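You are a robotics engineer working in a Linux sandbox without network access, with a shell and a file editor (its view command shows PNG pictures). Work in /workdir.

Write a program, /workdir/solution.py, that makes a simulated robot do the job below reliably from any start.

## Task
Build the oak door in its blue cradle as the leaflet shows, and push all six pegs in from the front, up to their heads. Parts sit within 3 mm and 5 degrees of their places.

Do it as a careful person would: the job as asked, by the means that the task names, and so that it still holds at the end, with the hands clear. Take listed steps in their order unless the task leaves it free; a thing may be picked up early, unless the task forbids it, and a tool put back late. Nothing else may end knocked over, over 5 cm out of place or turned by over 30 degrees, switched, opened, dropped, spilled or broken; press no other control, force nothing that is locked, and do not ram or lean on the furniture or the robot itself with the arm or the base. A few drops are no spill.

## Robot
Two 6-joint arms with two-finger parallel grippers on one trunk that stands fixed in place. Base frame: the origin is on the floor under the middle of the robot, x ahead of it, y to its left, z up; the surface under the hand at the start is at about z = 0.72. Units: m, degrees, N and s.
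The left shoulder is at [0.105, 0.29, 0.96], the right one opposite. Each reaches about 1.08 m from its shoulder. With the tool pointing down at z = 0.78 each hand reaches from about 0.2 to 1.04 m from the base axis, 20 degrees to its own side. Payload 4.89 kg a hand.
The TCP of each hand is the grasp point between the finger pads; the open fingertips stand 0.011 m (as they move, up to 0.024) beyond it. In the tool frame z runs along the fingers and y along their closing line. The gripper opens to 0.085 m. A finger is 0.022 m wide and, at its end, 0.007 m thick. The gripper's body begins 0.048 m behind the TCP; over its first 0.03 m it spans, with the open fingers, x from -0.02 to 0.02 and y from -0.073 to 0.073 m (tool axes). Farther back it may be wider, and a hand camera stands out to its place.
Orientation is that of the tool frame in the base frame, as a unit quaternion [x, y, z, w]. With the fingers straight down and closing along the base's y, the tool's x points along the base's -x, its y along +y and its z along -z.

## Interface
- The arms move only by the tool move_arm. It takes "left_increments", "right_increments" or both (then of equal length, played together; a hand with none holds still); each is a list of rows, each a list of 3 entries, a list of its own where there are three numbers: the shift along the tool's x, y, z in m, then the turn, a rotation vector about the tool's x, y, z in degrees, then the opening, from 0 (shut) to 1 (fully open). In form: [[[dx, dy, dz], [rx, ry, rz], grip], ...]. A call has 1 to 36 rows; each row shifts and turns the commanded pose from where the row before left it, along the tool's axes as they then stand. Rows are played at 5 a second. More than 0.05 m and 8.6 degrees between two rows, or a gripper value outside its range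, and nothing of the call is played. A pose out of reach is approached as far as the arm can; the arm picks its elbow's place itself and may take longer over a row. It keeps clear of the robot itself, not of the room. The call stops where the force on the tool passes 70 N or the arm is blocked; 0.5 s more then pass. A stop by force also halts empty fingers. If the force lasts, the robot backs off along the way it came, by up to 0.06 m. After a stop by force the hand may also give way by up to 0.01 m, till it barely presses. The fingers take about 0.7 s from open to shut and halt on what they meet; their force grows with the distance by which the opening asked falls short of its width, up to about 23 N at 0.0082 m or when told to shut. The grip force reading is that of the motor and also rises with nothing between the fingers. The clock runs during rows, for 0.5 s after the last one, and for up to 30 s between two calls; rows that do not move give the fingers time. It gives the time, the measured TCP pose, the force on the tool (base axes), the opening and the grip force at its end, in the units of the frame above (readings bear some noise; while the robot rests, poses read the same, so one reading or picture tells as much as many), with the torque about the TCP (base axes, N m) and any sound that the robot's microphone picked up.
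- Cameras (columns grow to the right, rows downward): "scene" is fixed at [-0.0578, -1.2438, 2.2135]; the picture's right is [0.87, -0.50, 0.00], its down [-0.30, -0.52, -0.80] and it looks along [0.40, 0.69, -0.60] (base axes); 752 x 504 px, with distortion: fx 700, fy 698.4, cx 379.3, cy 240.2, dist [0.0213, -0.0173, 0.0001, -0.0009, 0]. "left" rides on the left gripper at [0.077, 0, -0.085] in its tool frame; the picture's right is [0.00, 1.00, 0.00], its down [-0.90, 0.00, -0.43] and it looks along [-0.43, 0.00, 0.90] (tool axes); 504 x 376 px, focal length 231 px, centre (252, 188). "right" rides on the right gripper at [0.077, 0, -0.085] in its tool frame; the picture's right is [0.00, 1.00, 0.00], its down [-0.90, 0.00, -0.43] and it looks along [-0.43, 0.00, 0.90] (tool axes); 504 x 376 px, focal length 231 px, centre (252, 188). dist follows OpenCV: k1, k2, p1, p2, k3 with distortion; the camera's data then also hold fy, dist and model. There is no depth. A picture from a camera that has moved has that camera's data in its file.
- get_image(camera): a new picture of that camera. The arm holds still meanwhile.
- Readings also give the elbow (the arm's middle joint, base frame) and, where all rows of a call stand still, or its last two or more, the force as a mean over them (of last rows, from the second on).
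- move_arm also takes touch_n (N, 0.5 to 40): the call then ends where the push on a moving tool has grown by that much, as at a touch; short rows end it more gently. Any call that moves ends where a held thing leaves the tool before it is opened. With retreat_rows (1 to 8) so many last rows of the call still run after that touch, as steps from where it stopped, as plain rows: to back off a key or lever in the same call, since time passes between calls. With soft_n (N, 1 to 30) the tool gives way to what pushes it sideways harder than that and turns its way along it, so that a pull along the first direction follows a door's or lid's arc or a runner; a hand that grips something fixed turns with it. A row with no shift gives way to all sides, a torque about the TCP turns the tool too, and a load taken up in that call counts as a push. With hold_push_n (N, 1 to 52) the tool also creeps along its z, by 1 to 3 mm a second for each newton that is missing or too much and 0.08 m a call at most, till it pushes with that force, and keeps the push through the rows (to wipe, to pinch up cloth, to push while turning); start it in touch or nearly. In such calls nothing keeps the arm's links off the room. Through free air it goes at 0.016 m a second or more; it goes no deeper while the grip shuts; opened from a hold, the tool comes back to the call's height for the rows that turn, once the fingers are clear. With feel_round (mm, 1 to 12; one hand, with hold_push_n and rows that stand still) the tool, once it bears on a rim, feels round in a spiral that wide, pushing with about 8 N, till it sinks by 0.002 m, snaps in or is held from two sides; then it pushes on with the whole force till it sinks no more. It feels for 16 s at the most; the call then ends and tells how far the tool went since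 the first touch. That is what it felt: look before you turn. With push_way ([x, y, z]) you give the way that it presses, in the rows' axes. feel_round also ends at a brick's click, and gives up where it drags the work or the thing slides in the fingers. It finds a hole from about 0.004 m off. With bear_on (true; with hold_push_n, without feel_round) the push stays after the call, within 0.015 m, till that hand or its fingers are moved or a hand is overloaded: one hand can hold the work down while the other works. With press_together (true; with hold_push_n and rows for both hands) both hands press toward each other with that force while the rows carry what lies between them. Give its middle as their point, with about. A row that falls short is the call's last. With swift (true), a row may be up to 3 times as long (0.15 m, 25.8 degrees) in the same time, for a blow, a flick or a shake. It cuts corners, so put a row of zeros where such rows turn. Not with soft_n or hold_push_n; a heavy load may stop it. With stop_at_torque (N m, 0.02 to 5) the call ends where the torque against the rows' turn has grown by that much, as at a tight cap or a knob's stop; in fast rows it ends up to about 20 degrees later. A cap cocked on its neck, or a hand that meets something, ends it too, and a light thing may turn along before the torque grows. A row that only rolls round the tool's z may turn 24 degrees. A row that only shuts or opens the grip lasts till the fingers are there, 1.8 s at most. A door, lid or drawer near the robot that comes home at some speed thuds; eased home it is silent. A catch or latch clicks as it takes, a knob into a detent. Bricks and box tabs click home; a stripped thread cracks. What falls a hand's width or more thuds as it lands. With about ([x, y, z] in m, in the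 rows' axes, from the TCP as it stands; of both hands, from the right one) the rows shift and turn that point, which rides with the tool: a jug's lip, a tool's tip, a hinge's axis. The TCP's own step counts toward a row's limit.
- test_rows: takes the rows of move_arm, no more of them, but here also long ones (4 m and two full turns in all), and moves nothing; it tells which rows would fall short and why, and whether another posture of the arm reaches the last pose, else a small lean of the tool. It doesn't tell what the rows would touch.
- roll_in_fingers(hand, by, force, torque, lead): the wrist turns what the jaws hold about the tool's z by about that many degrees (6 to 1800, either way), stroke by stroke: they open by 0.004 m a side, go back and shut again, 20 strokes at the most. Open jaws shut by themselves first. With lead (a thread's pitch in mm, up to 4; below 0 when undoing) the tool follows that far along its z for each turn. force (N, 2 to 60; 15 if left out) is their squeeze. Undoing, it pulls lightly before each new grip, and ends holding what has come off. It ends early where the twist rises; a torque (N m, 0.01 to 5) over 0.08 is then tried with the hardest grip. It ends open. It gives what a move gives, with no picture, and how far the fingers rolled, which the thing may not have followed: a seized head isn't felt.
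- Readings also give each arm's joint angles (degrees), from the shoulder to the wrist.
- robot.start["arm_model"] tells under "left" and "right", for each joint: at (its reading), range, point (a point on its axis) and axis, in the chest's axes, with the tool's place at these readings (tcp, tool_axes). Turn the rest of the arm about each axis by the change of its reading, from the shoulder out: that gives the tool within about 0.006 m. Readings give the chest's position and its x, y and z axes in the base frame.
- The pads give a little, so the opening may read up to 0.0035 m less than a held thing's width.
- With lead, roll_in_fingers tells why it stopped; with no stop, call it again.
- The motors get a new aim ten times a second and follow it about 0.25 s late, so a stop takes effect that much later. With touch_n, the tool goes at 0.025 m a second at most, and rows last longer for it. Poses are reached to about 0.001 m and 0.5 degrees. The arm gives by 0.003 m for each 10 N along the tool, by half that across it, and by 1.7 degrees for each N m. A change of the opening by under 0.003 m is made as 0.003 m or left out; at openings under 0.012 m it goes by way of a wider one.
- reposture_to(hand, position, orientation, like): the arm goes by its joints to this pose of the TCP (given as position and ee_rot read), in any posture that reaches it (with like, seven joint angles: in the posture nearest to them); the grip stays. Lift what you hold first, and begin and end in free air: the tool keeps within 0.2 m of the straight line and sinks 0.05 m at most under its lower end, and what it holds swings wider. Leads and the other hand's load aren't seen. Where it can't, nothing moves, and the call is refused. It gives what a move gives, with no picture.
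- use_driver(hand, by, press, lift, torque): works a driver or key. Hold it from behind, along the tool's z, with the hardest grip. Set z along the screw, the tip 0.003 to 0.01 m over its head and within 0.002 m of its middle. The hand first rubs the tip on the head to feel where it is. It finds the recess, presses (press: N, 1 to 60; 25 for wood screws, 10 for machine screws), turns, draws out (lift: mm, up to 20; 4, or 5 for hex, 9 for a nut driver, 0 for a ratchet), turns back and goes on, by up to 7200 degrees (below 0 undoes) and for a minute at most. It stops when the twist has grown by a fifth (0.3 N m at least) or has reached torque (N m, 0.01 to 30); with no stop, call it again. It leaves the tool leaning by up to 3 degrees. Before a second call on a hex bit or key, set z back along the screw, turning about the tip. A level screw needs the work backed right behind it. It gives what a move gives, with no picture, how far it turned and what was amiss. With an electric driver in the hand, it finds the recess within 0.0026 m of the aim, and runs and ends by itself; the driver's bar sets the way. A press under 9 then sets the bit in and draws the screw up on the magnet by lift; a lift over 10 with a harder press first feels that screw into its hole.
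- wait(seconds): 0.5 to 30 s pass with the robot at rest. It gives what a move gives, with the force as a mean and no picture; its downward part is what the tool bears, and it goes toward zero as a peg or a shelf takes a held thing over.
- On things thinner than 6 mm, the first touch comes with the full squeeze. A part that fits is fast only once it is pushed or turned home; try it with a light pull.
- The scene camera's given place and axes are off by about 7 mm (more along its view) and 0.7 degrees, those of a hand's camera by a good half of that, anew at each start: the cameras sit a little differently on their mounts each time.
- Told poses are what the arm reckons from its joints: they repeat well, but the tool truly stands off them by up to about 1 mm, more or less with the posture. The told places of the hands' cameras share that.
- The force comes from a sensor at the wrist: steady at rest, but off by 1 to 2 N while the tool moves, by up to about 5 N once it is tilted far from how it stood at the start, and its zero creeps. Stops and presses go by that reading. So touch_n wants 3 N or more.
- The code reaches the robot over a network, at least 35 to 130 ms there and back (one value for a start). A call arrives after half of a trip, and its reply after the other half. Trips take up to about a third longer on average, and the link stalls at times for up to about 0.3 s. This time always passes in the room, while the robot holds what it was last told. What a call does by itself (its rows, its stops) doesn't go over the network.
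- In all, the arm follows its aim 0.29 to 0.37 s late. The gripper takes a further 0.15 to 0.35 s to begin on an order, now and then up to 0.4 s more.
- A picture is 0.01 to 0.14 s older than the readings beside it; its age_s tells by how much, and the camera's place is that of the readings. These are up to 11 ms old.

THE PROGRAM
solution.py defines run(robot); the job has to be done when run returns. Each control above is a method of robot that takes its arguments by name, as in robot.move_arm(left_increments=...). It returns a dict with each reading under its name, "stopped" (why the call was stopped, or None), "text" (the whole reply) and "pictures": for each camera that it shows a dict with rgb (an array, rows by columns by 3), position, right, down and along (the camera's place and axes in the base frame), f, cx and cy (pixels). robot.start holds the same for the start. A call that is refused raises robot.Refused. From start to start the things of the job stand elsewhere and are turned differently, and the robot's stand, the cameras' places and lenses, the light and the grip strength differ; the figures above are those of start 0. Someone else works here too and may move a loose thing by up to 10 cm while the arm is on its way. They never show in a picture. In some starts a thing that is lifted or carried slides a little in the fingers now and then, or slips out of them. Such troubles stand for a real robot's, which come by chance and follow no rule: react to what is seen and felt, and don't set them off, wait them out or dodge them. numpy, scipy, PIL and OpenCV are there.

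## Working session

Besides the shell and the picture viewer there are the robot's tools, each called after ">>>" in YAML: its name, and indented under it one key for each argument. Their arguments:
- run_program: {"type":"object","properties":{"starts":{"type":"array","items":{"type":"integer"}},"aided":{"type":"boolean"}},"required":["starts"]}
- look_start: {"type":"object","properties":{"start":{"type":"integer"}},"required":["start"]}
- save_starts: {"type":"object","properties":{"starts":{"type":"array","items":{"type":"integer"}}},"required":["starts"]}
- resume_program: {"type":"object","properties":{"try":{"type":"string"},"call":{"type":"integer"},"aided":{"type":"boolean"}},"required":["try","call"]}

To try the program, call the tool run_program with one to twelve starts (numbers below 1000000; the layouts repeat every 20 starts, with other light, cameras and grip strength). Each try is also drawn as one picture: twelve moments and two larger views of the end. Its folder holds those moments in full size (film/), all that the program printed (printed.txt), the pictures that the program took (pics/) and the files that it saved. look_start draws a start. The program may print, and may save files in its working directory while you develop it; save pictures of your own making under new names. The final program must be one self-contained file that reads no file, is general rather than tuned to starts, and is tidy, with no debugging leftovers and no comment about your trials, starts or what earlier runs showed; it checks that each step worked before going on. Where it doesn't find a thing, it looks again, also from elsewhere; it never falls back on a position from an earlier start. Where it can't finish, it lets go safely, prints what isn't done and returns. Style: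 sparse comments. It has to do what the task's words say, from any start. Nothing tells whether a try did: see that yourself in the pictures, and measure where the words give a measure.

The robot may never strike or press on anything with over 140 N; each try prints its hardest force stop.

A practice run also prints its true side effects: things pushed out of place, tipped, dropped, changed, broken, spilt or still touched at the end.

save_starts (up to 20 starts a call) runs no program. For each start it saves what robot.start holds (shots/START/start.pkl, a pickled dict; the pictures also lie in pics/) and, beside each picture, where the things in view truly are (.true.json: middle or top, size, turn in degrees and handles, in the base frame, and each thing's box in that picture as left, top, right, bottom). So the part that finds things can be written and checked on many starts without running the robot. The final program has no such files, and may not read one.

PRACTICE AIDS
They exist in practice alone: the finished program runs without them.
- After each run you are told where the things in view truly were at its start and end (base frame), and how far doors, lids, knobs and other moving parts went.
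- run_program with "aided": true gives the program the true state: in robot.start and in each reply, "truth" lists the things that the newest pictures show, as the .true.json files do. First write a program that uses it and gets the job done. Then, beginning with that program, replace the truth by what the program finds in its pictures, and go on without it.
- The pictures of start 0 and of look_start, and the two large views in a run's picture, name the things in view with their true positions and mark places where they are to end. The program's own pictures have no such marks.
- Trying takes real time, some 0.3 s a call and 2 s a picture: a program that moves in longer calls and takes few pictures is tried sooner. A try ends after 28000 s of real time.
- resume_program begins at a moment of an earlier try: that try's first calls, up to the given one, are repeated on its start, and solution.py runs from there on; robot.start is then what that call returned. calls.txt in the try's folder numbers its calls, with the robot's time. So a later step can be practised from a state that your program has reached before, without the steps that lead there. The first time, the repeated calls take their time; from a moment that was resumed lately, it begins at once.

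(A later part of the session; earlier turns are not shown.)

```bash
cd /workdir && wc -l src/*.py && cat src/h_job.py
```

```text
  242 src/a_shapes.py
  175 src/b_arm.py
  208 src/c_vision.py
  138 src/d_hand.py
  250 src/e_find.py
  178 src/f_steps.py
  169 src/g_bench.py
  571 src/h_job.py
 1931 total


# ---------------------------------------------------------------- choosing grips

AROUND = [apply(turn(Z, yaw), X) for yaw in range(0, 360, 45)]
WAYS_OUT = [[48 * Z]] + [[reach * way + 8 * Z, reach * way + 48 * Z] for reach in (15, 40, 75) for way in AROUND]
ATTITUDES = [turn(Z, yaw) @ turn(Y, pitch) @ turn(X, roll)
             for yaw in range(0, 360, 30) for pitch in range(-90, 91, 30) for roll in range(0, 360, 30)]


def ranked(plans):
    return sorted((plan for plan in plans if plan.cost < np.inf), key=lambda plan: plan.cost)


class Planner(Bench):
    def way_out(self, part):
        """The offsets by which a part comes free of what holds it, or None where it is hemmed in."""
        for step in STEPS:
            off = apply(inv(self.cradle.pose), part.pose[:3, 3]) - step.pose[:3, 3]
            inside = norm(np.cross(off, step.out)) < 6 and -4 < off @ step.out < norm(step.way[-1])
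            if inside and step.shape is part.shape:
                return [offset - step.out * (off @ step.out) for offset in step.way[::-1]]
        if self.racked(part):
            return [-38 * X - 2.5 * Z if part.shape is PEG else 48 * Z]
        tall = [Body(LEAFLET, self.cradle.pose), *self.placed.values()]
        for way in sorted(WAYS_OUT, key=lambda way: -min(35, spacing(part.shape, [self.along(way[-1]) @ part.pose], tall))):
            offsets = np.linspace(0 * X, way[0], 5)[1:].tolist() + np.linspace(way[0], way[-1], 4).tolist()
            if spacing(part.shape, [self.along(offset) @ part.pose for offset in offsets], self.scene(part)) > -2.5:
                return way
        return None

    def lifting(self, part, tool, width, way):
        """The tool's poses along a way out; it goes higher by as much as the part droops once it is gripped."""
        gripped = tool @ squared(inv(tool) @ part.pose, width)
        droop = max(0, (part.corners() - apply(gripped, part.shape.corners))[:, 2].max() - 3)
        return [self.along(offset) @ tool for offset in way[:-1] + [way[-1] + droop * Z]]

    def effort(self, hand, poses, opening, part):
        """How awkward some tool poses at a part are for a hand; infinite where it can't take them."""
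        qs = [hand.chain.joints(T) for T in poses]
        if any(q is None for q in qs):
            return np.inf
        spheres = hand.spheres(qs, opening)
        room = min(clearance(*spheres, self.obstacles(part)), gap(spheres, hand.other.parked) - 25)
        if room < 0.5:
            return np.inf
        slack = np.minimum(qs - LIMITS[:, 0], LIMITS[:, 1] - qs).min(0)
        across = max(0, -poses[0][1, 3] * hand.chain.mirror[1])
        return max(0, 10 - room) / 4 + np.clip(25 - slack, 0, None).sum() / 8 + across / 300

    def pickings(self, part, plans):
        """Those of some plans by which a part can be taken from where it lies, easiest first."""
        way, found = self.way_out(part), []
        for plan in plans if way else []:
            pose = part.pose @ inv(plan.hold)
            if pose[2, 2] < 0.05:
                poses = [pose, pose @ shift(-STANDOFF * Z)] + self.lifting(part, pose, plan.width, way)
                effort = self.effort(plan.hand, poses, opening_for(part.shape, plan.width), part) + self.doubt()
                found.append(plan._replace(cost=plan.cost + effort))
        return ranked(found)

    def any_plans(self, shape, hands):
        return [Plan(option.cost, hand, option.hold, option.width) for hand in hands for option in any_grips(shape)]

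    def seat(self, step, hold):
        """The tool's pose with the part home, or with the fingers at the door where they cover a peg's shaft."""
        proud = apply(inv(hold), box(11, 0, fingertip(10)))[:, 0].max() + 4 if step.shape is PEG else 0
        return self.along(max(0, proud) * step.out) @ self.goal(step) @ inv(hold) if -8 < proud < 10 else None

    def seat_effort(self, hand, part, step, hold, width):
        seat = self.seat(step, hold)
        if seat is None or seat[2, 2] > -0.25:
            return np.inf
        way = [self.along(offset) @ self.goal(step) @ inv(hold) for offset in step.way]
        return self.effort(hand, [seat, seat @ shift(-STANDOFF * Z)] + way, opening_for(part.shape, width), part)

    def open_steps(self, part, steps):
        """The steps that take this part and that no other part is in the way of."""
        others = [other for other in self.loose if other is not part]
        return [step for step in steps if step.shape is part.shape and spacing(
            step.shape, [self.along(share * step.way[-1]) @ self.goal(step) for share in (0, 0.5, 1)], others) > 1]

    def seatings(self, hands, part, steps):
        """The grips with which a part can be brought to a seat, easiest first."""
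        plans = []
        for (rank, step), hand, option in itertools.product(enumerate(steps), hands, GRIPS[part.shape]):
            hold = option.hold @ step.facing
            cost = 10 * rank + option.cost + self.seat_effort(hand, part, step, hold, option.width)
            plans += [Plan(cost, hand, hold @ same, option.width) for same in SYMMETRY[part.shape]]
        return ranked({(p.hand, tuple(p.hold.round(2).flat)): p for p in ranked(plans)[::-1]}.values())

    def meeting(self, part, giving, takings, tries=6):
        """A plan for the taker and a pose of the part at which one hand can pass it to the other, or None."""
        margin = 2 * MARGIN[part.shape]
        middle = apply(self.cradle.pose, (-170, np.clip(-self.cradle.pose[1, 3], -330, 200), 0))

        def spheres(plan):
            balls = hand_balls(round(plan.width + margin))[0]
            centres = [apply(inv(plan.hold), balls[:, :3] - back * Z) for back in (0, 20, STANDOFF)]
            return np.vstack(centres), np.tile(balls[:, 3], 3)

        apart = (t for t in takings if t.hand is not giving.hand and gap(spheres(giving), spheres(t)) > 12)
        for taking in itertools.islice(apart, tries):
            both, options = (giving, taking), []
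            for height, attitude in itertools.product((200, 300), ATTITUDES):
                pose = shift(middle + height * Z) @ attitude
                tools = [pose @ inv(plan.hold) for plan in both]
                if max(tool[2, 2] for tool in tools) > 0.1:
                    continue
                qs = [[plan.hand.chain.joints(tool @ shift(-back * Z)) for back in (0, STANDOFF)]
                      for plan, tool in zip(both, tools)]
                if all(q is not None for q in qs[0] + qs[1]):
                    slack = np.minimum(qs - LIMITS[:, 0], LIMITS[:, 1] - qs).min()
                    options.append((min(slack, 35) - height / 20 - self.doubt(), pose, qs))
            for _, pose, qs in sorted(options, key=lambda option: -option[0])[:30]:
                arms = [plan.hand.spheres(q, plan.width + margin) for plan, q in zip(both, qs)]
                links = [plan.hand.chain.balls(q, ROUGH_HAND[3:]) for plan, q in zip(both, qs)]
                rooms = [clearance(*arm, self.obstacles(part)) for arm in arms]
                rooms += [spacing(part.shape, [pose], self.obstacles(part)), gap(arms[0], links[1]), gap(arms[1], links[0])]
                if min(rooms) > 30:
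                    return taking, pose
        return None

    def resting_place(self, hand, steps):
        """An open place on the table for the held part, if possible one from which it can go straight to its seat."""
        part, options = hand.load, []
        for rest, yaw in itertools.product(QUARTER_TURNS, range(0, 90, 30)):
            attitude = turn(Z, yaw) @ rest
            if (attitude @ inv(hand.hold))[2, 2] < -0.4:
                lo, hi = np.sort(apply(attitude, part.shape.corners), axis=0)[[0, -1]]
                for x, y in itertools.product(np.arange(-302 - lo[0], -60, 45), np.arange(-500 - lo[1], 500 - hi[1], 60)):
                    pose = self.cradle.pose @ shift(x, y, 6 - lo[2]) @ attitude
                    room = spacing(part.shape, [pose], self.scene(part))
                    toppling = 200 + abs(x + 140) + abs(y) / 4 if hi[2] > 30 else 0
                    cost = abs(pose[1, 3]) / 15 - min(room, 100) + toppling + 5 * self.doubt()
                    options += [(cost, pose @ inv(hand.hold))] * int(room > 15)
        opening, held = opening_for(part.shape, hand.width), part.pose
        easy = (T for _, T in sorted(options, key=lambda option: option[0])
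                if self.effort(hand, [T, T @ shift(-STANDOFF * Z), shift(50 * Z) @ T], opening, part) < 6)
        tools, finals = list(itertools.islice(easy, 12)), self.seatings(self.hands, part, steps)
        for tool in tools:
            part.pose = shift(-6 * Z) @ tool @ hand.hold
            if self.pickings(part, finals):
                tools = [tool]
                break
        part.pose = held
        if not tools:
            raise Trouble("there is no room to put the part down")
        return tools[0]

    def lie_of(self, panel):
        """A fallen panel's pose in the cradle's frame, x towards the door and z up, and its length along that x."""
        local = inv(self.cradle.pose) @ panel.pose
        turned = max((T for T in QUARTER_TURNS if abs(T[0, 2]) > 0.5), key=lambda T: (local @ T)[[0, 2], [0, 2]] @ (1, 9))
        return local @ turned, 2 * abs(turned[:3, 0]) @ PANEL.hi

    def easiest(self, part, opening, path):
        """The hand that best takes a path given in the cradle's frame, with its poses, or None."""
        options = [(hand, self.cradle.pose @ np.array(path) @ flip) for hand in self.hands for flip in SYMMETRY[STILE]]
        costs = [self.effort(hand, poses, opening, part) + self.doubt() for hand, poses in options]
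        return options[np.argmin(costs)] if min(costs) < np.inf else None


# ---------------------------------------------------------------- handling parts

LANE = -110


class Handler(Planner):
    def pick(self, part, plan):
        hand, giver = plan.hand, self.holder()
        if not giver:
            self.park(hand.other)
        self.move(hand, part.pose @ inv(plan.hold) @ shift(-STANDOFF * Z), opening_for(part.shape, plan.width))
        before, scene, views = part.pose, self.scene(), [hand.look()]
        if giver:
            views.append(giver.look())
            self.find_in_fingers(giver, views)
        elif part.shape is STILE:
            hand.claim = [hand.chain.joints(part.pose @ inv(plan.hold))]
            views += filter(None, [self.glance(hand.other, part.pose[:3, 3], 0, 38, 330)])
            hand.claim = []
            snap(views, part, scene, lattice((0, 110), 1), part.pose, 0.01)
        snap(views, part, scene, lattice((6, 6), 1), reluctance=0.05)
        fit(views, {part: (1.5, 0.5)}, scene, reaches=COARSE[1:], arm_error=(0.2, 0.04))
        if giver:
            giver.hold = inv(giver.pose) @ part.pose
        if support(views, part, scene)[0] < 0.27 or abs(part.corners() - apply(before, part.shape.corners)).max() > 12:
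            raise Trouble("the part isn't where it was")
        grasp = part.pose @ inv(plan.hold)
        hand.slide(grasp @ shift(-0.75 * STANDOFF * Z), 6)
        hand.aim = between(hand.aim, hand.pose, 0.6)
        hand.slide(grasp, 5, touch_n=8)
        self.take(part, plan)

    def take(self, part, plan):
        """Closes the fingers on a part and lifts it free."""
        hand, giver, opening = plan.hand, self.holder(), plan.hand.opening
        way = self.way_out(part) or WAYS_OUT[0]
        if norm((hand.pose - part.pose @ inv(plan.hold))[:3, 3]) < 4:
            hand.set_opening(0)
        slant = np.sqrt(1.001 - abs(plan.hold[1, :3]).max() ** 2)
        if not -7.5 < hand.width - plan.width < 2 + 14 * slant or hand.width < 6:
            hand.set_opening(opening)
            hand.back_off()
            raise Trouble("the fingers didn't close on the part")
        if giver:
            self.release(giver)
        lifting = self.lifting(part, hand.aim, plan.width, way)
        hand.load, hand.hold = part, squared(inv(hand.pose) @ part.pose, plan.width)
        if giver:
            return self.park(giver)
        self.park(hand.other)
        for pose in lifting:
            if hand.slide(pose, 6, touch_n=20):
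                self.release(hand)
                raise Trouble("the part didn't come free")

    def release(self, hand):
        opening = opening_for(hand.load.shape, hand.width)
        hand.load = None
        hand.set_opening(opening)
        hand.back_off()

    def find_in_fingers(self, hand, views):
        """Searches the ways in which a part can slide between the pads; gives how firmly its pose is then known."""
        part, pads = hand.load, hand.pose @ shift((fingertip(hand.width) - 8) * Z)
        step = np.degrees(2 / norm(part.shape.hi))
        slides = lattice((30, 0, 30, 0, 12), (2, 1, 2, 1, step, 1))
        slides[:, [0, 2]] -= 2 * np.round(9 * pads[2, [0, 2]])
        part.pose = hand.pose @ hand.hold
        others = self.scene(part)
        if snap(views, part, others, slides, pads, 0.1) < 0.45:
            swung = [Body(part.shape, pads @ turn(Y, angle) @ inv(pads) @ part.pose) for angle in range(-60, 61, 20)]
            scores = [[snap(views, body, others, slides, pads, 0.03) for _ in range(2)][1] for body in swung]
            if max(scores) > snap(views, part, others, lattice([0])) + 0.05:
                part.pose = swung[np.argmax(scores)].pose
        return firmness((2, 0.7, 2, 0.12, 1.3 * step, 0.12), inv(pads) @ part.pose)

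    def carry(self, hand, goal):
        """Takes the load to a pose by a lane in front of the cradle, where it stays within reach if it falls."""
        for tool in (hand.pose, goal) if norm((hand.pose - goal)[:3, 3]) > 90 else ():
            behind = apply(inv(self.cradle.pose), (tool @ hand.hold)[:3, 3])[0] - LANE
            hand.travel(behind > 35 and hand.route(self.along(-behind * X) @ tool, self.obstacles()) or [])
        self.move(hand, goal)

    def hand_over(self, giver, steps):
        """Passes the held part to the other hand, for its seat or for a better grip of this one."""
        part, taker = giver.load, giver.other
        giving, finals = Plan(0, giver, giver.hold, giver.width), self.seatings(self.hands, part, steps)
        found = self.meeting(part, giving, finals, 40)
        if not found:
            options = ranked(self.any_plans(part.shape, [taker]))[:400:3]
            meetings = (self.meeting(part, giving, [option]) for option in options)
            found = next((m for m in meetings if m and self.meeting(part, m[0], finals)), None)
        if found:
            self.park(taker)
            self.carry(giver, found[1] @ inv(giver.hold))
            self.pick(part, found[0])
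        return bool(found)

    def set_down(self, hand, steps=()):
        part, tool = hand.load, self.resting_place(hand, steps)
< truncated lines 274-279 >
...lf.release(hand)

    def feel_down(self, hand, opening, above, touching):
        self.park(hand.other)
        self.park(hand)
        self.move(hand, above, opening)
        hand.slide(between(above, touching, 0.8), 6)
        if not hand.slide(between(above, touching, 1.25), 2, touch_n=4):
            raise Trouble("the fingertips found nothing to bear on")

    def rake(self, panel):
        """Draws a fallen panel off the cradle by the edge of its raised field; tells whether it could be tried."""
        lie, length = self.lie_of(panel)
        draw = (apply(inv(self.cradle.pose), panel.corners())[:, 0].max() - PLATE_FRONT + 12) / max(lie[0, 0], 0.7)
        lean = turn(Z, np.degrees(np.arctan2(lie[1, 0], lie[0, 0]))) @ pad_at(35, 0, 1)
        points = apply(lie, [(length / 2 - 10, 0, 40), (length / 2 - 10, 0, 8), (length / 2 - 10 - draw, 0, 7)])
        found = self.easiest(panel, 1, [shift(point) @ lean for point in points])
        drawn = self.along(-draw * X) @ panel.pose
        if not found or spacing(PANEL, [drawn], [part for part in self.loose if part is not panel]) < 0:
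            return False
        hand, (above, start, end) = found
        self.feel_down(hand, 0, above, start)
        hand.slide(end @ inv(start) @ hand.aim, 3, touch_n=15)
        self.take_stock()
        return True

    def tip_up(self, panel):
        """Pushes a flat panel against the cradle, tips it up on one pad and takes it; tells whether it could be tried."""
        lie, length = self.lie_of(panel)
        behind = apply(inv(self.cradle.pose), panel.corners())[:, 0].min() - 7
        pivot, (arc, raised) = shift(PLATE_FRONT, np.clip(lie[1, 3], -170, 170), 5.4), tipping_arc(length)
        path = [shift(behind, lie[1, 3], height) @ pad_at(18, 2.5, WIDE) for height in (45, 5.4)]
        found = self.easiest(panel, WIDE, path + [pivot @ T for T in arc])
        if not found:
            return False
        hand, (above, start, *arc) = found
        self.feel_down(hand, WIDE, above, start)
        level = shift((hand.aim - start)[2, 3] * Z + 0.7 * Z)
        hand.slide(level @ start, 2)
        hand.slide(level @ self.along(25 * X) @ arc[0], 3, touch_n=6)
        short = (hand.aim - arc[0])[:3, 3] @ self.cradle.pose[:3, 0] + 2
        if abs(short) > 4 or lie[0, 0] < 0.98:
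            self.take_stock()
            return True
        level = level @ self.along(short * X)
        hand.follow([hand.aim] + [level @ T for T in arc], 4)
        panel.pose = level @ self.cradle.pose @ pivot @ raised @ inv(self.cradle.pose @ lie) @ panel.pose
        self.take(panel, Plan(0, hand, inv(hand.aim) @ panel.pose, 14))
        return True


# ---------------------------------------------------------------- the job

AIMS = [(0, 0), (0, 0), (0, 1.5), (0, -1.5), (1.5, 0), (-1.5, 0)]


class Job(Handler):
    def fetch(self, steps):
        """Picks up a part for one of these steps, if possible with a grip that takes it to its seat."""
        def turn_of(part):
            wanted = [step.shape for step in steps].index(part.shape)
            in_seat = any(norm((part.pose - self.goal(step))[:3, 3]) < 30 for step in steps)
            return not in_seat, wanted, part.pose[0, 3] - part.pose[1, 3] / 9

        parts = [p for p in self.loose if p.pose[2, 3] > 0 and any(p.shape is step.shape for step in steps)]
        finals = {}
        for part in sorted(parts, key=turn_of):
            finals[part] = self.seatings(self.hands, part, self.open_steps(part, steps))
            for plan in self.pickings(part, finals[part]):
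                return self.pick(part, plan)
        for part in sorted(finals, key=lambda part: not finals[part]):
            plans = self.pickings(part, self.any_plans(part.shape, self.hands))
            passable = (plan for plan in plans[:60] if part.shape is not PEG and self.meeting(part, plan, finals[part]))
            for plan in itertools.chain(passable, plans):
                return self.pick(part, plan)
        if not any(self.free_up(part) for part in finals):
            raise Trouble(f"no hand can take a part for the {steps[0].name}")

    def free_up(self, part):
        """Does something about a part that no hand can take as it lies; tells whether there was anything to try."""
        if part.shape is PANEL:
            on_cradle = apply(inv(self.cradle.pose), part.corners())[:, 0].max() > PLATE_FRONT + 2
            if self.rake(part) if on_cradle else self.tip_up(part):
                return True
        near = {other: spacing(other.shape, [other.pose], [part]) for other in self.loose if other is not part}
        for other in sorted(near, key=near.get):
            if near[other] < 75 and other.shape is not PEG:
                for plan in self.pickings(other, self.any_plans(other.shape, self.hands)):
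                    self.pick(other, plan)
                    return True
        return False

    def over(self, hand, step, offset):
        return self.along(offset) @ self.goal(step) @ inv(hand.hold)

    def witness(self, hand, point):
        """This hand's view of a point of its load and the other hand's, which looks along the closing line."""
        sideways = abs(hand.pose[:3, 1] @ self.cradle.pose[:3, 1]) > 0.7
        way = (76 * hand.chain.mirror[1], 22, 200) if sideways else (0, 20, 260)
        screens = self.scene(hand.load) + [Body(hand_shape(round(hand.width)), hand.pose)]
        other = self.glance(hand.other, point, *way, screens)
        hand.claim = []
        return [hand.look()] + [other] * bool(other)

    def locate(self, hand, views):
        """Measures the held part against the door; tells how far it is from where it was thought to be."""
        part, before = hand.load, hand.load.corners()
        if self.measure(views, part, self.find_in_fingers(hand, views)) < 0.2:
            raise Trouble("the part doesn't show in the fingers")
        turn_right(views, part, self.scene())
        hand.hold = inv(hand.pose) @ part.pose
        return abs(part.corners() - before).max()

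    def line_up(self, hand, step):
        if step.shape is PEG:
            return self.line_up_peg(hand, step)
        for _ in range(3):
            self.carry(hand, self.over(hand, step, step.way[0]))
            seat = self.seat(step, hand.hold)
            hand.claim = [q for q in map(hand.chain.joints, (seat, seat @ shift(-STANDOFF * Z))) if q is not None]
            foot = hand.load.pose[:3, 3] - (abs(step.out) @ step.shape.hi - 3) * step.out
            if self.locate(hand, self.witness(hand, foot)) < 5 or not self.can_seat(hand, step):
                break

    def line_up_peg(self, hand, step):
        """A peg shows poorly against the door, so it is measured against the bare table first."""
        peg = hand.load
        spots = [self.cradle.pose @ shift(x, step.pose[1, 3] + y, 25)
                 for x, y in sorted(itertools.product((-180, -130, -230), range(-320, 321, 40)), key=lambda p: abs(p[1]))]
        bare = [T @ inv(hand.hold) for T in spots if spacing(PEG, [T], self.scene(peg)) > 40]
        easy = next((T for T in bare if self.effort(hand, [T], 20, peg) < 5 + self.doubt()), None)
        if easy is None:
            raise Trouble("there is no bare table to look at the peg against")
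        self.move(hand, easy)
        if trace_peg(hand.look(), peg) < 2:
            raise Trouble("the peg doesn't show in the fingers")
        hand.hold = inv(hand.pose) @ peg.pose
        if self.can_seat(hand, step):
            self.carry(hand, self.over(hand, step, step.way[0]))
            view = hand.look()
            self.measure([view])
            hand.hold = inv(hand.pose) @ view.hand.pose @ hand.hold

    def can_seat(self, hand, step):
        return self.seat_effort(hand, hand.load, step, hand.hold, hand.width) < np.inf

    def place(self, hand, step):
        """Lines the held part up by eye and pushes it home; after a miss it backs off and looks again."""
        part = hand.load
        for offset in AIMS:
            self.line_up(hand, step)
            if not self.can_seat(hand, step):
                return
            home = self.insert(hand, step, offset @ np.array([Y, np.cross(step.out, Y)]))
            if home and step.shape is PEG:
                return self.press_home(hand, step)
            if home and self.looks_seated(hand, step):
                self.release(hand)
                return self.check(step, part)
            for point in step.way[::-1]:
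                pose = self.over(hand, step, point)
                if (pose - hand.pose)[:3, 3] @ self.along(step.out)[:3, 3] > -3:
                    hand.slide(pose, 5, touch_n=20)
        raise Trouble(f"the {step.name} doesn't go in")

    def insert(self, hand, step, aside):
        *way, last = [self.over(hand, step, point + aside) for point in step.way]
        if any(hand.slide(pose, 4, touch_n=6) for pose in way):
            return False
        hand.settle(last, self.along(8 * step.out)[:3, 3], 0.6 if step.shape is PEG else 1)
        seat, out = self.seat(step, hand.hold), self.along(step.out)[:3, 3]

        def short():
            return out @ (hand.pose - seat)[:3, 3] + step.sway

        def push(force):
            return hand.slide(shift(-(short() + 3 + step.sway / 2) * out) @ hand.aim, 2.5, touch_n=force)

        home = 9.5 if step.shape is PEG else 3.5
        push(6)
        if step.shape is PEG and short() > 17:
            return False
        # Each stop leaves the hand where the chamfers have steered it, so a new push goes on from there.
        for force in (10, 13, 13) if short() > home or step.shape is PEG else ():
            if not push(force) or short() < home:
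                break
        if short() > home and step.shape is not PEG:
            hand.play([hand.aim] * 3, hold_push_n=10, feel_round=3, push_way=(-out @ hand.aim[:3, :3]).tolist())
            hand.aim = hand.pose
            push(12)
        return short() < home

    def press_home(self, hand, step):
        """Lets go of a peg in its hole, presses on it with the shut fingertips and counts it if it feels home."""
        peg, hand.load, out = hand.load, None, self.along(step.out)[:3, 3]
        hand.set_opening(opening_for(PEG, hand.width))
        corner = min(apply(hand.aim, box(11, 0, fingertip(0))), key=out.dot)
        home = shift(apply(self.goal(step), PEG.lo * X) - corner) @ hand.aim
        hand.slide(shift(16 * out) @ home, 6)
        hand.set_opening(0)
        for force in (14, 24):
            hand.slide(shift(-(10 + step.sway) * out) @ home, 2.5, touch_n=force)
            # The fingertips' round corners sink in a little.
            proud = out @ (hand.pose - home)[:3, 3] + step.sway + 1.5
            if proud < 2.5:
                break
        hand.slide(shift(12 * out) @ home, 4)
        hand.back_off()
        peg.pose = shift(proud * out) @ self.goal(step) if proud > -4 else NOWHERE
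        if not -4 < proud < 3:
            raise Trouble(f"the {step.name} isn't home")
        self.count(step, peg)

    def looks_seated(self, hand, step):
        """Whether the part has come along with the hand, so that it is safe to let go."""
        self.locate(hand, [hand.look(), hand.other.look()])
        return norm((hand.load.pose - self.goal(step))[:3, 3]) < 6

    def check(self, step, part):
        """Counts a step as done if its part shows in its seat."""
        part.pose, views = self.goal(step), [hand.look() for hand in self.hands]
        snap(views, part, self.scene(), np.outer(range(-1, 16), np.r_[step.out, 0, 0, 0]), self.cradle.pose, 0.02)
        if self.measure(views, part, (2, 0.6)) < 0.25:
            raise Trouble(f"the {step.name} doesn't show in its place")
        turn_right(views, part, self.scene())
        off = (part.corners() - apply(self.goal(step), part.shape.corners)) @ self.cradle.pose[:3, :3]
        if (off @ step.out).max() > (4.8 if step.shape is PANEL else 3.3) or abs(off).max() > 5.5:
            raise Trouble(f"the {step.name} isn't home")
        self.count(step, part)

    def count(self, step, part):
        self.loose.remove(part)
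        self.placed[step], self.setbacks = part, 0

    def advance(self, steps):
        """Does the next thing that one of these steps needs."""
        hand = self.holder()
        if hand is None:
            return self.fetch(steps)
        part = hand.load
        steps = self.open_steps(part, steps)
        for step in steps:
            effort, same = min(((self.seat_effort(hand, part, step, hand.hold @ same, hand.width), same)
                                for same in SYMMETRY[part.shape]), key=lambda option: option[0])
            if effort < np.inf:
                hand.hold, part.pose = hand.hold @ same, part.pose @ same
                return self.place(hand, step)
        if not (steps and part.shape is not PEG and self.hand_over(hand, steps)):
            self.set_down(hand, steps)

    def due(self):
        """The steps left in the first stage that isn't finished."""
        return next(filter(None, ([step for step in stage if step not in self.placed] for stage in STAGES)), [])

    def recover(self, steps):
        """Finds out how things stand after a setback; a part that keeps giving trouble is put down."""
        hand = self.holder()
        if hand:
            part, around = hand.load, self.obstacles(hand.load)
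            if min(spacing(part.shape, [part.pose], around), hand.rooms([hand.angles], around)[0]) < 5:
                hand.slide(shift(25 * Z) @ hand.aim, 4, touch_n=6)
            if self.setbacks % 3 == 0:
                self.set_down(hand, steps)
            elif part.shape is not PEG:
                self.locate(hand, self.witness(hand, part.pose[:3, 3]))
        if not self.holder():
            self.take_stock()

    def build(self):
        troubled = False
        for _ in range(100):
            steps = self.due()
            if not steps:
                return
            try:
                (self.recover if troubled else self.advance)(steps)
                troubled = False
            except Trouble:
                troubled, self.setbacks = True, self.setbacks + 1
                if self.setbacks > 9:
                    raise

    def finish(self):
        """Puts down whatever is held and takes the hands away, as far as that can be done."""
        for action, hand in itertools.product((self.put_away, self.withdraw, self.park), self.hands):
            with suppress(Trouble, self.robot.Refused):
                action(hand)

    def put_away(self, hand):
        if hand.load:
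            self.set_down(hand)


def run(robot):
    job = Job(robot)
    try:
        job.survey()
        job.build()
    except (Trouble, robot.Refused) as trouble:
        print("Stopped:", trouble)
    job.finish()
    left = [step.name for step in STEPS if step not in job.placed]
    print("Not done: " + ", ".join(left) if left else "The door is built and all six pegs are in.")
```

```bash
cd /workdir && cat src/f_steps.py && cat src/a_shapes.py
```

```text
# ---------------------------------------------------------------- grips and steps

Grip = namedtuple("Grip", "cost hold width")
Plan = namedtuple("Plan", "cost hand hold width")
UPRIGHT, WIDE = np.eye(4), 80
MARGIN = {STILE: 9, END_RAIL: 8, CENTRE_RAIL: 8, PANEL: 7, PEG: 6}


def grip(cost, axis, point, approach, flip, width, depth):
    """Fingers that close along the axis and reach past the point by depth; hold is the part in the tool frame."""
    tcp = point - approach * (fingertip(width) - depth)
    return Grip(cost, inv(frame(tcp, np.cross(axis * flip, approach), axis * flip, approach)), width)


def from_above(axis, lean):
    return apply(turn(axis, lean), -Z)


def grips_through(cost, height, width, depth):
    return [grip(cost + abs(lean) / 20, X, height * Z, from_above(X, lean), flip, width, depth)
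            for lean in (0, -12, 12, -24, 24, -35, 35, -45, 45) for flip in SIDES]


def peg_grip(cost, lean, corner):
    """The leading corner of the pads lies at a point of the head, and the camera sees the tip beyond it."""
    return Grip(cost, shift(-11 * X) @ grip(cost, Y, corner, from_above(Y, lean), 1, 10, 0).hold, 10)


def grips_round(axis, width, points, depth=3, cost=0):
    across = np.roll(axis, 1)
    return [grip(cost + norm(point) / 60, axis, np.array(point), apply(turn(axis, angle), across), flip, width, depth)
            for point in points for angle in range(0, 360, 15) for flip in SIDES]


def grips_under_rim():
    """Grips that come in at a slant, with one finger under a panel's overhanging rim."""
    options = []
    for y, z, angle in itertools.product((-55, -28, 0, 28, 55), (-64, -32, 0, 32, 64), range(0, 360, 30)):
        inward = apply(turn(X, angle), Y)
        if (abs((0, y, z) - 10.5 * inward) > PANEL.hi).any():
            for slant, flip in itertools.product((-35, -25, -15, 15, 25, 35), SIDES):
                axis, approach = apply(turn(np.cross(X, inward), slant), [X, inward])
                options.append(grip(2 + abs(slant) / 10, axis, np.array((0, y, z)), approach, flip, 13, 7))
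    return options


def grips_on_lying_peg(cost, skew, width, point, most):
    """The pads end just above what the peg lies on, whichever side of it is up; they close askew of its y."""
    axis, options = apply(turn(Z, skew), Y), []
    for lean, side, flip in itertools.product((0, 10, 20, 30, 45, 60, 72), SIDES, SIDES):
        approach = from_above(axis, side * lean)
        ahead = 11 * approach * (1, 1, 0)
        hold = grip(0, axis, point + ahead + (norm(ahead) - 3) * Z, approach, flip, width, 0).hold
        options += [Grip(cost + lean / 20, hold @ same, width) for same in SYMMETRY[PEG] if lean <= most]
    return options


def roomy(shape, grips):
    """The grips that keep the palm and knuckles off the part."""
    def room(option):
        balls, fingers = hand_balls(round(option.width))
        return clearance(balls[fingers:, :3], balls[fingers:, 3], [Body(shape, option.hold)])

    return [option for option in grips if room(option) > 3]


RAIL_GRIPS = grips_through(3, 48, 22, 14) + [
    grip(abs(lean + 30) / 20 + (flip < 0) + (height > 50) / 2, Y, height * Z, from_above(Y, lean), flip, 45, 14)
    for lean in range(-70, 31, 10) for flip in SIDES for height in (46, 54)]
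PEG_GRIPS = [peg_grip(abs(lean + 26) / 5, lean, -6.5 * X) for lean in (-22, -26, -31, -36)]
PEG_GRIPS += [peg_grip(5, lean, (-4.5, 0, height)) for lean, height in ((-22, 4.4), (-26, 5.8))]

# Grips with which a part goes to its seat, for a part that faces as the door does.
GRIPS = {shape: roomy(shape, grips) for shape, grips in (
    (STILE, grips_through(0, 7, 22, 14)), (END_RAIL, RAIL_GRIPS), (CENTRE_RAIL, RAIL_GRIPS), (PEG, PEG_GRIPS),
    (PANEL, grips_through(0, 28, 14, 11) + grips_through(0.3, 40, 14, 11) + grips_through(1.5, 63, 7.6, 8)))}


@lru_cache(None)
def any_grips(shape):
    """Grips that only have to lift a part, however it lies."""
    if shape is STILE:
        points = [y * Y for y in (0, -25, 25, -45, 45, -70, 70)]
        shallow = [(0, y, z) for y in (0, -60, 60, -110, 110) for z in (-14, 14)]
        return roomy(shape, grips_round(X, 22, points) + grips_round(Z, 45, points) + grips_round(X, 22, shallow, cost=2))
    if shape is PANEL:
        points = [(0, 0, z) for z in (-30, 30)] + [(0, y, z) for y in (-22, 22) for z in (-30, 0, 30)]
        rim = [(0, y, z) for y in (-52, 0, 52) for z in (-62, 0, 62) if y or z]
        return roomy(shape, grips_round(X, 14, points, 6) + grips_round(X, 7.6, rim, 6) + grips_under_rim())
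    if shape is PEG:
        ways = [(abs(skew) / 7, skew, 10 + abs(skew) / 5, x * X, 90) for skew in range(-40, 41, 20) for x in (-11, -6)]
        ways += [(4 + abs(skew) / 7, 90 + skew, 39, (abs(skew) / 3, y, 0), 10 if y else 90)
                 for skew in (0, -15, 15) for y in (0, -6, 6)]
        standing = grips_round(Y, 10, [-11 * X], 2, 4) + grips_round(Z, 10, [-11 * X], 2, 4)
        return sum((grips_on_lying_peg(*way) for way in ways), standing)
    points, tenons = [z * Z for z in (0, -25, 25, -50, 50)], [z * Z for z in (-80, 80)]
    shallow = [(0, y, z) for y in (-14, 14) for z in (0, -50, 50)]
    return roomy(shape, grips_round(X, 22, points) + grips_round(Y, 45, points) + grips_round(X, 22, shallow, cost=2)
                 + grips_round(X, 8, tenons) + grips_round(Y, 28, tenons))


def squared(hold, width):
    """The pads turn a part square and centre it between them."""
    axis = hold[:3, abs(hold[1, :3]).argmax()]
    pads = shift((fingertip(width) - 7) * Z)
    tilt = Rotation.align_vectors([Y], [axis * np.sign(axis[1])])[0].as_rotvec(degrees=True)
    hold = pads @ turn(tilt) @ inv(pads) @ hold
    return shift(-hold[1, 3] * Y) @ hold


def opening_for(shape, width):
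    return min(OPEN, width + 2 * MARGIN[shape])


def pad_at(lean, depth, width):
    """The tool leaning back from a point that lies on its lower pad, by depth short of the tip."""
    approach = from_above(Y, -lean)
    closing = np.cross(approach, Y)
    return inv(grip(0, closing, closing * width / 2, approach, 1, width, depth).hold)


def tipping_arc(length):
    """Tool poses that swing a lying panel up about its far edge, and the panel's lie once they close on it."""
    rises = np.linspace(0, 35, 15)
    arc = [shift(apply(turn(Y, rise), (2 - length) * X)) @ pad_at(lean, 2.5, WIDE)
           for rise, lean in zip(rises, np.interp(rises, (0, 20, 35), (18, 22, 30)))]
    grasp = shift(apply(turn(Y, 55), (42 - length) * X - 7 * Z)) @ pad_at(35, 0, 14)
    return arc + [grasp], turn(Y, 55) @ shift(-length / 2 * X)


class Step:
    """The way runs from where the part is lined up by eye to just before it meets its hosts.

    Sway is how far the hosts give before they bear.
    """

    def __init__(self, name, shape, place, way, hosts=(), facing=UPRIGHT, sway=0):
        self.name, self.shape, self.way, self.hosts, self.facing, self.sway = name, shape, way, hosts, facing, sway
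        self.pose, self.out = shift(place) @ facing, way[-1] / norm(way[-1])


def leaflet():
    """The leaflet's stages; the steps within one may be taken in any order."""
    lower = Step("lower stile", STILE, 72.5 * Z, [60 * Z, 41 * Z])
    rails = [Step(f"{name} rail", shape, y * Y + 160 * Z, [53 * Z, 35 * Z], [lower], facing)
             for name, shape, y, facing in zip(("left", "centre", "right"), (END_RAIL, CENTRE_RAIL, END_RAIL), JOINTS,
                                               (UPRIGHT, UPRIGHT, HALF_TURNS[2]))]
    panels = [Step(f"{name} panel", PANEL, y * Y + 159.5 * Z, [147 * Z - 32 * X, 145 * Z - 14 * X, 144 * Z], hosts)
              for name, y, hosts in (("left", PITCH / 2, rails[:2]), ("right", -PITCH / 2, rails[1:]))]
    upper = Step("upper stile", STILE, 247.5 * Z, [55 * Z, 35 * Z], rails, HALF_TURNS[1])
    pegs = [[Step(f"{row} {name} peg", PEG, y * Y + z * Z - 8.5 * X, [-38 * X, -26 * X], [host], sway=sway)
             for name, y in zip(("left", "centre", "right"), JOINTS)]
            for row, z, host, sway in (("lower", 78, lower, 0), ("upper", 242, upper, 10))]
    return [[lower], [rails[0], rails[2], rails[1]], panels, [upper], *pegs]


STAGES = leaflet()
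STEPS = sum(STAGES, [])

# Kinds of part as they are laid out: count, variants (shape, resting pose), yaws, search reach.
STOCK = [
    (2, [(STILE, shift(22.5 * Z) @ HALF_TURNS[1]), (STILE, shift(22.5 * Z))], np.arange(-90, 90, 2), 8),
    (3, [(END_RAIL, shift(103 * Z)), (END_RAIL, shift(103 * Z) @ HALF_TURNS[2])], [0], 20),
    (6, [(PEG_HEAD, shift(33 * Z) @ turn(Y, -4))], [0], 8),
    (2, [(PANEL, shift(78.5 * Z))], [0], 24)]
RACKS = {END_RAIL: RAIL_RACK, CENTRE_RAIL: RAIL_RACK, PANEL: PANEL_RACK, PEG: PEG_BLOCK}

# Each hand's views of the table: the point looked at, heading, dip and distance.
SIGHTS = [[((-70, 230, 60), -75, 45, 380), ((-90, 130, 40), -35, 55, 400),
           ((-80, 0, 30), 0, 68, 390), ((-70, -60, 30), 30, 52, 420)],
          [((-70, -300, 50), 75, 45, 380), ((-90, -200, 30), 40, 55, 400),
           ((-90, -280, 30), 0, 60, 360), ((-70, -90, 30), 5, 52, 430)]]
WIDER = [[((40, 200, 30), -50, 72, 430), ((-120, 400, 30), -10, 70, 420)],
         [((30, -120, 30), 35, 75, 450), ((-90, -440, 30), -5, 70, 420)]]
NUDGES = sorted(itertools.product((0, -12, 12, -24, 24, -40, 40), (0, -8, 8, -16, 18), (0, 40, 90, 150, 210)),
                key=lambda n: abs(n[0]) / 14 + abs(n[1]) / 8 + n[2] / 60)
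"""Builds the oak door in its cradle. Lengths are in mm and angles in degrees."""
import itertools
from collections import namedtuple
from contextlib import suppress
from functools import cached_property, lru_cache

import cv2
import numpy as np
from scipy.linalg import block_diag
from scipy.ndimage import gaussian_filter1d
from scipy.sparse.csgraph import dijkstra
from scipy.spatial import ConvexHull
from scipy.spatial.distance import cdist
from scipy.spatial.transform import Rotation

X, Y, Z = np.eye(3)
inv = np.linalg.inv
norm = np.linalg.norm


class Trouble(Exception):
    """A step did not work out."""


# ---------------------------------------------------------------- geometry

def shift(*v):
    T = np.eye(4)
    T[:3, 3] = np.ravel(v)
    return T


def turn(axis, angle=1.0):
    T = np.eye(4)
    T[:3, :3] = Rotation.from_rotvec(np.multiply(axis, angle), degrees=True).as_matrix()
    return T


def frame(origin, x, y, z):
    T = shift(origin)
    T[:3, :3] = Rotation.from_matrix(np.c_[x, y, z]).as_matrix()
    return T


def twist(v):
    """The pose for a shift and a rotation vector, or for each row of them."""
    v = np.asarray(v, float)
    T = np.tile(np.eye(4), v.shape[:-1] + (1, 1))
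    T[..., :3, :3], T[..., :3, 3] = Rotation.from_rotvec(v[..., 3:], degrees=True).as_matrix(), v[..., :3]
    return T


def untwist(T):
    return np.r_[T[:3, 3], Rotation.from_matrix(T[:3, :3]).as_rotvec(degrees=True)]


def between(A, B, share):
    return A @ twist(untwist(inv(A) @ B) * share)


def apply(T, points):
    return np.asarray(points) @ T[..., :3, :3].swapaxes(-1, -2) + (T[:3, 3] if T.ndim == 2 else T[:, None, :3, 3])


def span(v):
    return (-v, v) if np.isscalar(v) else sorted(v)


def box(x, y, z, chamfer=0):
    lo, hi = np.transpose([span(x), span(y), span(z)])
    signs = np.array(list(itertools.product((-1, 1), repeat=3)))
    cuts = chamfer * (1 - np.eye(3)) if chamfer else [0]
    return np.vstack([(lo + hi) / 2 + signs * ((hi - lo) / 2 - cut) for cut in cuts])


def ring(x, y, z, radius, sides=10):
    a = np.linspace(0, 2 * np.pi, sides + 1)
    radius = radius / np.cos(np.pi / sides)
    return np.c_[np.full(sides + 1, x), y + radius * np.cos(a), z + radius * np.sin(a)]


class Shape:
    """A union of convex solids, with its edges cut into short pieces for fitting to pictures."""

    def __init__(self, solids, lines=(), bounds=None, piece=8, edged=None, profile=()):
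        hulls = [ConvexHull(s) for s in solids]
        planes = [np.unique(h.equations.round(6), axis=0) for h in hulls]
        self.planes = np.array([np.resize(p, (max(map(len, planes)), 4)) for p in planes])
        self.bounds = np.array([[b.min(0), b.max(0)] for b in bounds or solids])
        self.lo, self.hi = self.bounds[:, 0].min(0), self.bounds[:, 1].max(0)
        self.corners = box(*zip(self.lo, self.hi))
        self.crate = np.r_[np.c_[np.eye(3), -self.hi], np.c_[-np.eye(3), self.lo]][None]
        ends = [h.points[np.delete(h.simplices[a], k)]
                for h in hulls[:edged] for a, others in enumerate(h.neighbors) for k, b in enumerate(others)
                if a < b and h.equations[a, :3] @ h.equations[b, :3] < 0.95]
        cut = self.cut([e for e in ends if norm(e[1] - e[0]) > 3.9], piece)
        if len(cut):
            cut = cut[np.unique(cut[:, 0].round(1), axis=0, return_index=True)[1]]
            cut = cut[self.creased(cut[:, 0], cut[:, 1])]
        drawn = self.cut([line[i:i + 2] for line in lines for i in range(len(line) - 1)], piece)
        rings = [ring(x, 0, 0, radius, 16)[1:] for x, radius in profile]
        turned = self.cut([end for a, b in zip(rings, rings[1:]) for end in zip(a, b)], piece)
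        self.points, self.steps = np.concatenate([cut, drawn, turned]).transpose(1, 0, 2)
        # A line along a turned surface shows only where the eye grazes it.
        normals = np.cross(turned[:, 1], np.cross(turned[:, 0], X))
        self.normals = np.r_[np.zeros((len(cut) + len(drawn), 3)), normals / norm(normals, axis=1, keepdims=True)]

    @staticmethod
    def cut(ends, piece):
        out = []
        for a, b in np.array(ends, float):
            n = max(1, round(norm(b - a) / piece))
            out += [(a + (b - a) * (i + 0.5) / n, (b - a) / n) for i in range(n)]
        return np.reshape(out, (-1, 2, 3))

    def creased(self, points, steps):
        u = np.cross(steps, (0.53, 0.31, 0.79))
        v = np.cross(steps, u)
        u, v = (0.3 * w / norm(w, axis=1, keepdims=True) for w in (u, v))
        filled = sum(self.holds(points + np.cos(a) * u + np.sin(a) * v) for a in np.arange(24) * np.pi / 12 + 0.05)
        return (filled < 23) & (abs(filled - 12) > 1)

    @cached_property
    def skin(self):
        """Points spread over the faces of the bounds, and their normals scaled by the area that each stands for."""
        points, areas = [], []
        for (lo, hi), axis, side in itertools.product(self.bounds, range(3), SIDES):
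            counts = np.where(np.eye(3)[axis], 1, np.clip((hi - lo) // 9, 2, 8)).astype(int)
            shares = (np.indices(counts).reshape(3, -1).T + 0.5) / counts
            shares[:, axis] = side > 0
            normal = side * np.eye(3)[axis]
            for point in lo + shares * (hi - lo):
                if not ((self.bounds[:, 0] < point + normal) & (point + normal < self.bounds[:, 1])).all(1).any():
                    points.append(point)
                    areas.append(normal * np.delete((hi - lo) / counts, axis).prod())
        return np.array(points), np.array(areas)

    @cached_property
    def dots(self):
        """Points all through the bounds, close enough together to tell whether something touches them."""
        axes = [[np.linspace(a, b, int((b - a) // 10) + 2) for a, b in zip(lo, hi)] for lo, hi in self.bounds]
        return np.vstack([list(itertools.product(*each)) for each in axes])

    def holds(self, points):
        return ((self.planes[..., :3] @ points.T + self.planes[..., 3:]).max(1) < 1e-3).any(0).astype(int)

    def hides(self, eye, points):
        hit = np.ones(len(points), bool)
        for planes in (self.crate, self.planes):
            start = (planes[..., :3] @ eye + planes[..., 3] + 0.1)[..., None]
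            rate = planes[..., :3] @ (points[hit] - eye).T
            inward = rate < -1e-9
            t = -start / np.where(inward, rate, np.maximum(rate, 1e-9))
            hit[hit] = (np.where(inward, t, 0).max(1).clip(0) < np.where(inward, 1, t).min(1).clip(None, 1)).any(0)
        return hit


class Body:
    def __init__(self, shape, pose):
        self.shape, self.pose = shape, pose

    def corners(self):
        return apply(self.pose, self.shape.corners)


def hidden(eye, points, bodies):
    hit = np.zeros(len(points), bool)
    for body in bodies:
        into = inv(body.pose)
        hit[~hit] = body.shape.hides(apply(into, eye), apply(into, points[~hit]))
    return hit


# ---------------------------------------------------------------- the kit
# In every part's frame x runs through the door, y along it and z up; a peg points along x.

PITCH = 157.5
JOINTS = (PITCH, 0, -PITCH)
SIDES = (-1, 1)
PLATE_FRONT = -44.7


def cradle_shape():
    solids = [box(44.7, 214.7, (0, 11.6))]
    for s in SIDES:
        solids += [box(30, (58 * s, 102 * s), (11.6, 50)), box(20, (181 * s, 200 * s), (8, 68), 3)]
        solids += [box((11.4 * t, 30 * t), (58 * s, 102 * s), (47, 84), 3) for t in SIDES]
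    return Shape(solids)


def stile_shape():
    solids = [box(4.3, 180, (-22.5, -9))]
    for s in SIDES:
        solids += [box((4.3 * s, 11 * s), 180, 22.5), box(4.3, (14.4 * s, (PITCH - 14.4) * s), (-9, 14.5)),
                   box(4.3, ((PITCH + 14.4) * s, 180 * s), (-9, 14.5))]
    return Shape(solids, [ring(11 * s, y, 5.5, 3.9) for s in SIDES for y in JOINTS], [box(11, 180, 22.5)])


def rail_shape(grooves):
    solids = [box(4.3, (-14, 14 if grooves == 2 else 22.5), 65)]
    for s in SIDES:
        solids += [box((4.3 * s, 11 * s), 22.5, 65),
                   np.vstack([box(4, 14, (65 * s, 91 * s)), box(2, 11.2, (91 * s, 95 * s))])]
    holes = [ring(4 * s, 0, 82 * t, 4.5) for s in SIDES for t in SIDES]
    return Shape(solids, holes, [box(11, 22.5, 65), box(4, 14, 95)])


def peg_shape():
    profile = [(-2.5, 3.6), (12.5, 3.6), (19.5, 2.1)]
    shaft = np.vstack([ring(x, 0, 0, radius - 0.3, 8) for x, radius in profile])
    return Shape([box((-19.5, -2.5), 5, 5), shaft], [ring(19.5, 0, 0, 2, 6)], piece=4, edged=1, profile=profile)


CRADLE = cradle_shape()
STILE = stile_shape()
END_RAIL = rail_shape(1)
CENTRE_RAIL = rail_shape(2)
PANEL = Shape([box(3.8, 63, 72.5, 2.2), box(7, 41, 52.5, 3.1)])
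PEG = peg_shape()
PEG_HEAD = Shape([box((-19.5, -2.5), 5, 5)], piece=5)
PLATE = Shape([box(45, 215, (0, 14))])

# What holds a part before it is picked, in that part's frame.
RAIL_RACK = Shape([box((4.5 * s, 20 * s), 38, (-103, -65)) for s in SIDES], edged=0)
PANEL_RACK = Shape([box((4.5 * s, 14 * s), 72, (-78, -55)) for s in SIDES], edged=0)
PEG_BLOCK = Shape([box((-2.5, 22), 20, (-33, 12))], edged=0)

TABLE = Shape([box(900, 900, (-100, 0))], edged=0)
LEAFLET = Shape([box((x, 500), (-900, 60), (0, z)) for x, z in ((85, 80), (110, 160), (145, 290))], edged=0)
UNSEEN = Shape([box(900, 900, (0, 215))], edged=0)

QUARTER_TURNS = twist(np.c_[np.zeros((24, 3)), Rotation.create_group("O").as_rotvec(degrees=True)])
HALF_TURNS = [turn(axis, 180) for axis in (X, Y, Z)]
SYMMETRY = {STILE: [np.eye(4), HALF_TURNS[2]], END_RAIL: [np.eye(4), HALF_TURNS[1]],
            CENTRE_RAIL: [np.eye(4)] + HALF_TURNS, PANEL: [np.eye(4)] + HALF_TURNS,
            PEG: [turn(X, a) for a in (0, 90, 180, 270)]}

# The mouths of holes and grooves, each with the way from its middle to its rim.
GROOVES = [[((0, 22.5 * s, z), 7.6 * X) for z in range(-50, 51, 20)] for s in SIDES]
HOLLOWS = {END_RAIL: GROOVES[0], CENTRE_RAIL: GROOVES[0] + GROOVES[1],
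           STILE: [((11 * s, y, 5.5), 9 * Y) for s in SIDES for y in JOINTS]
           + [((0, y, 22.5), 7.6 * X) for y in range(-150, 151, 60)]}
```

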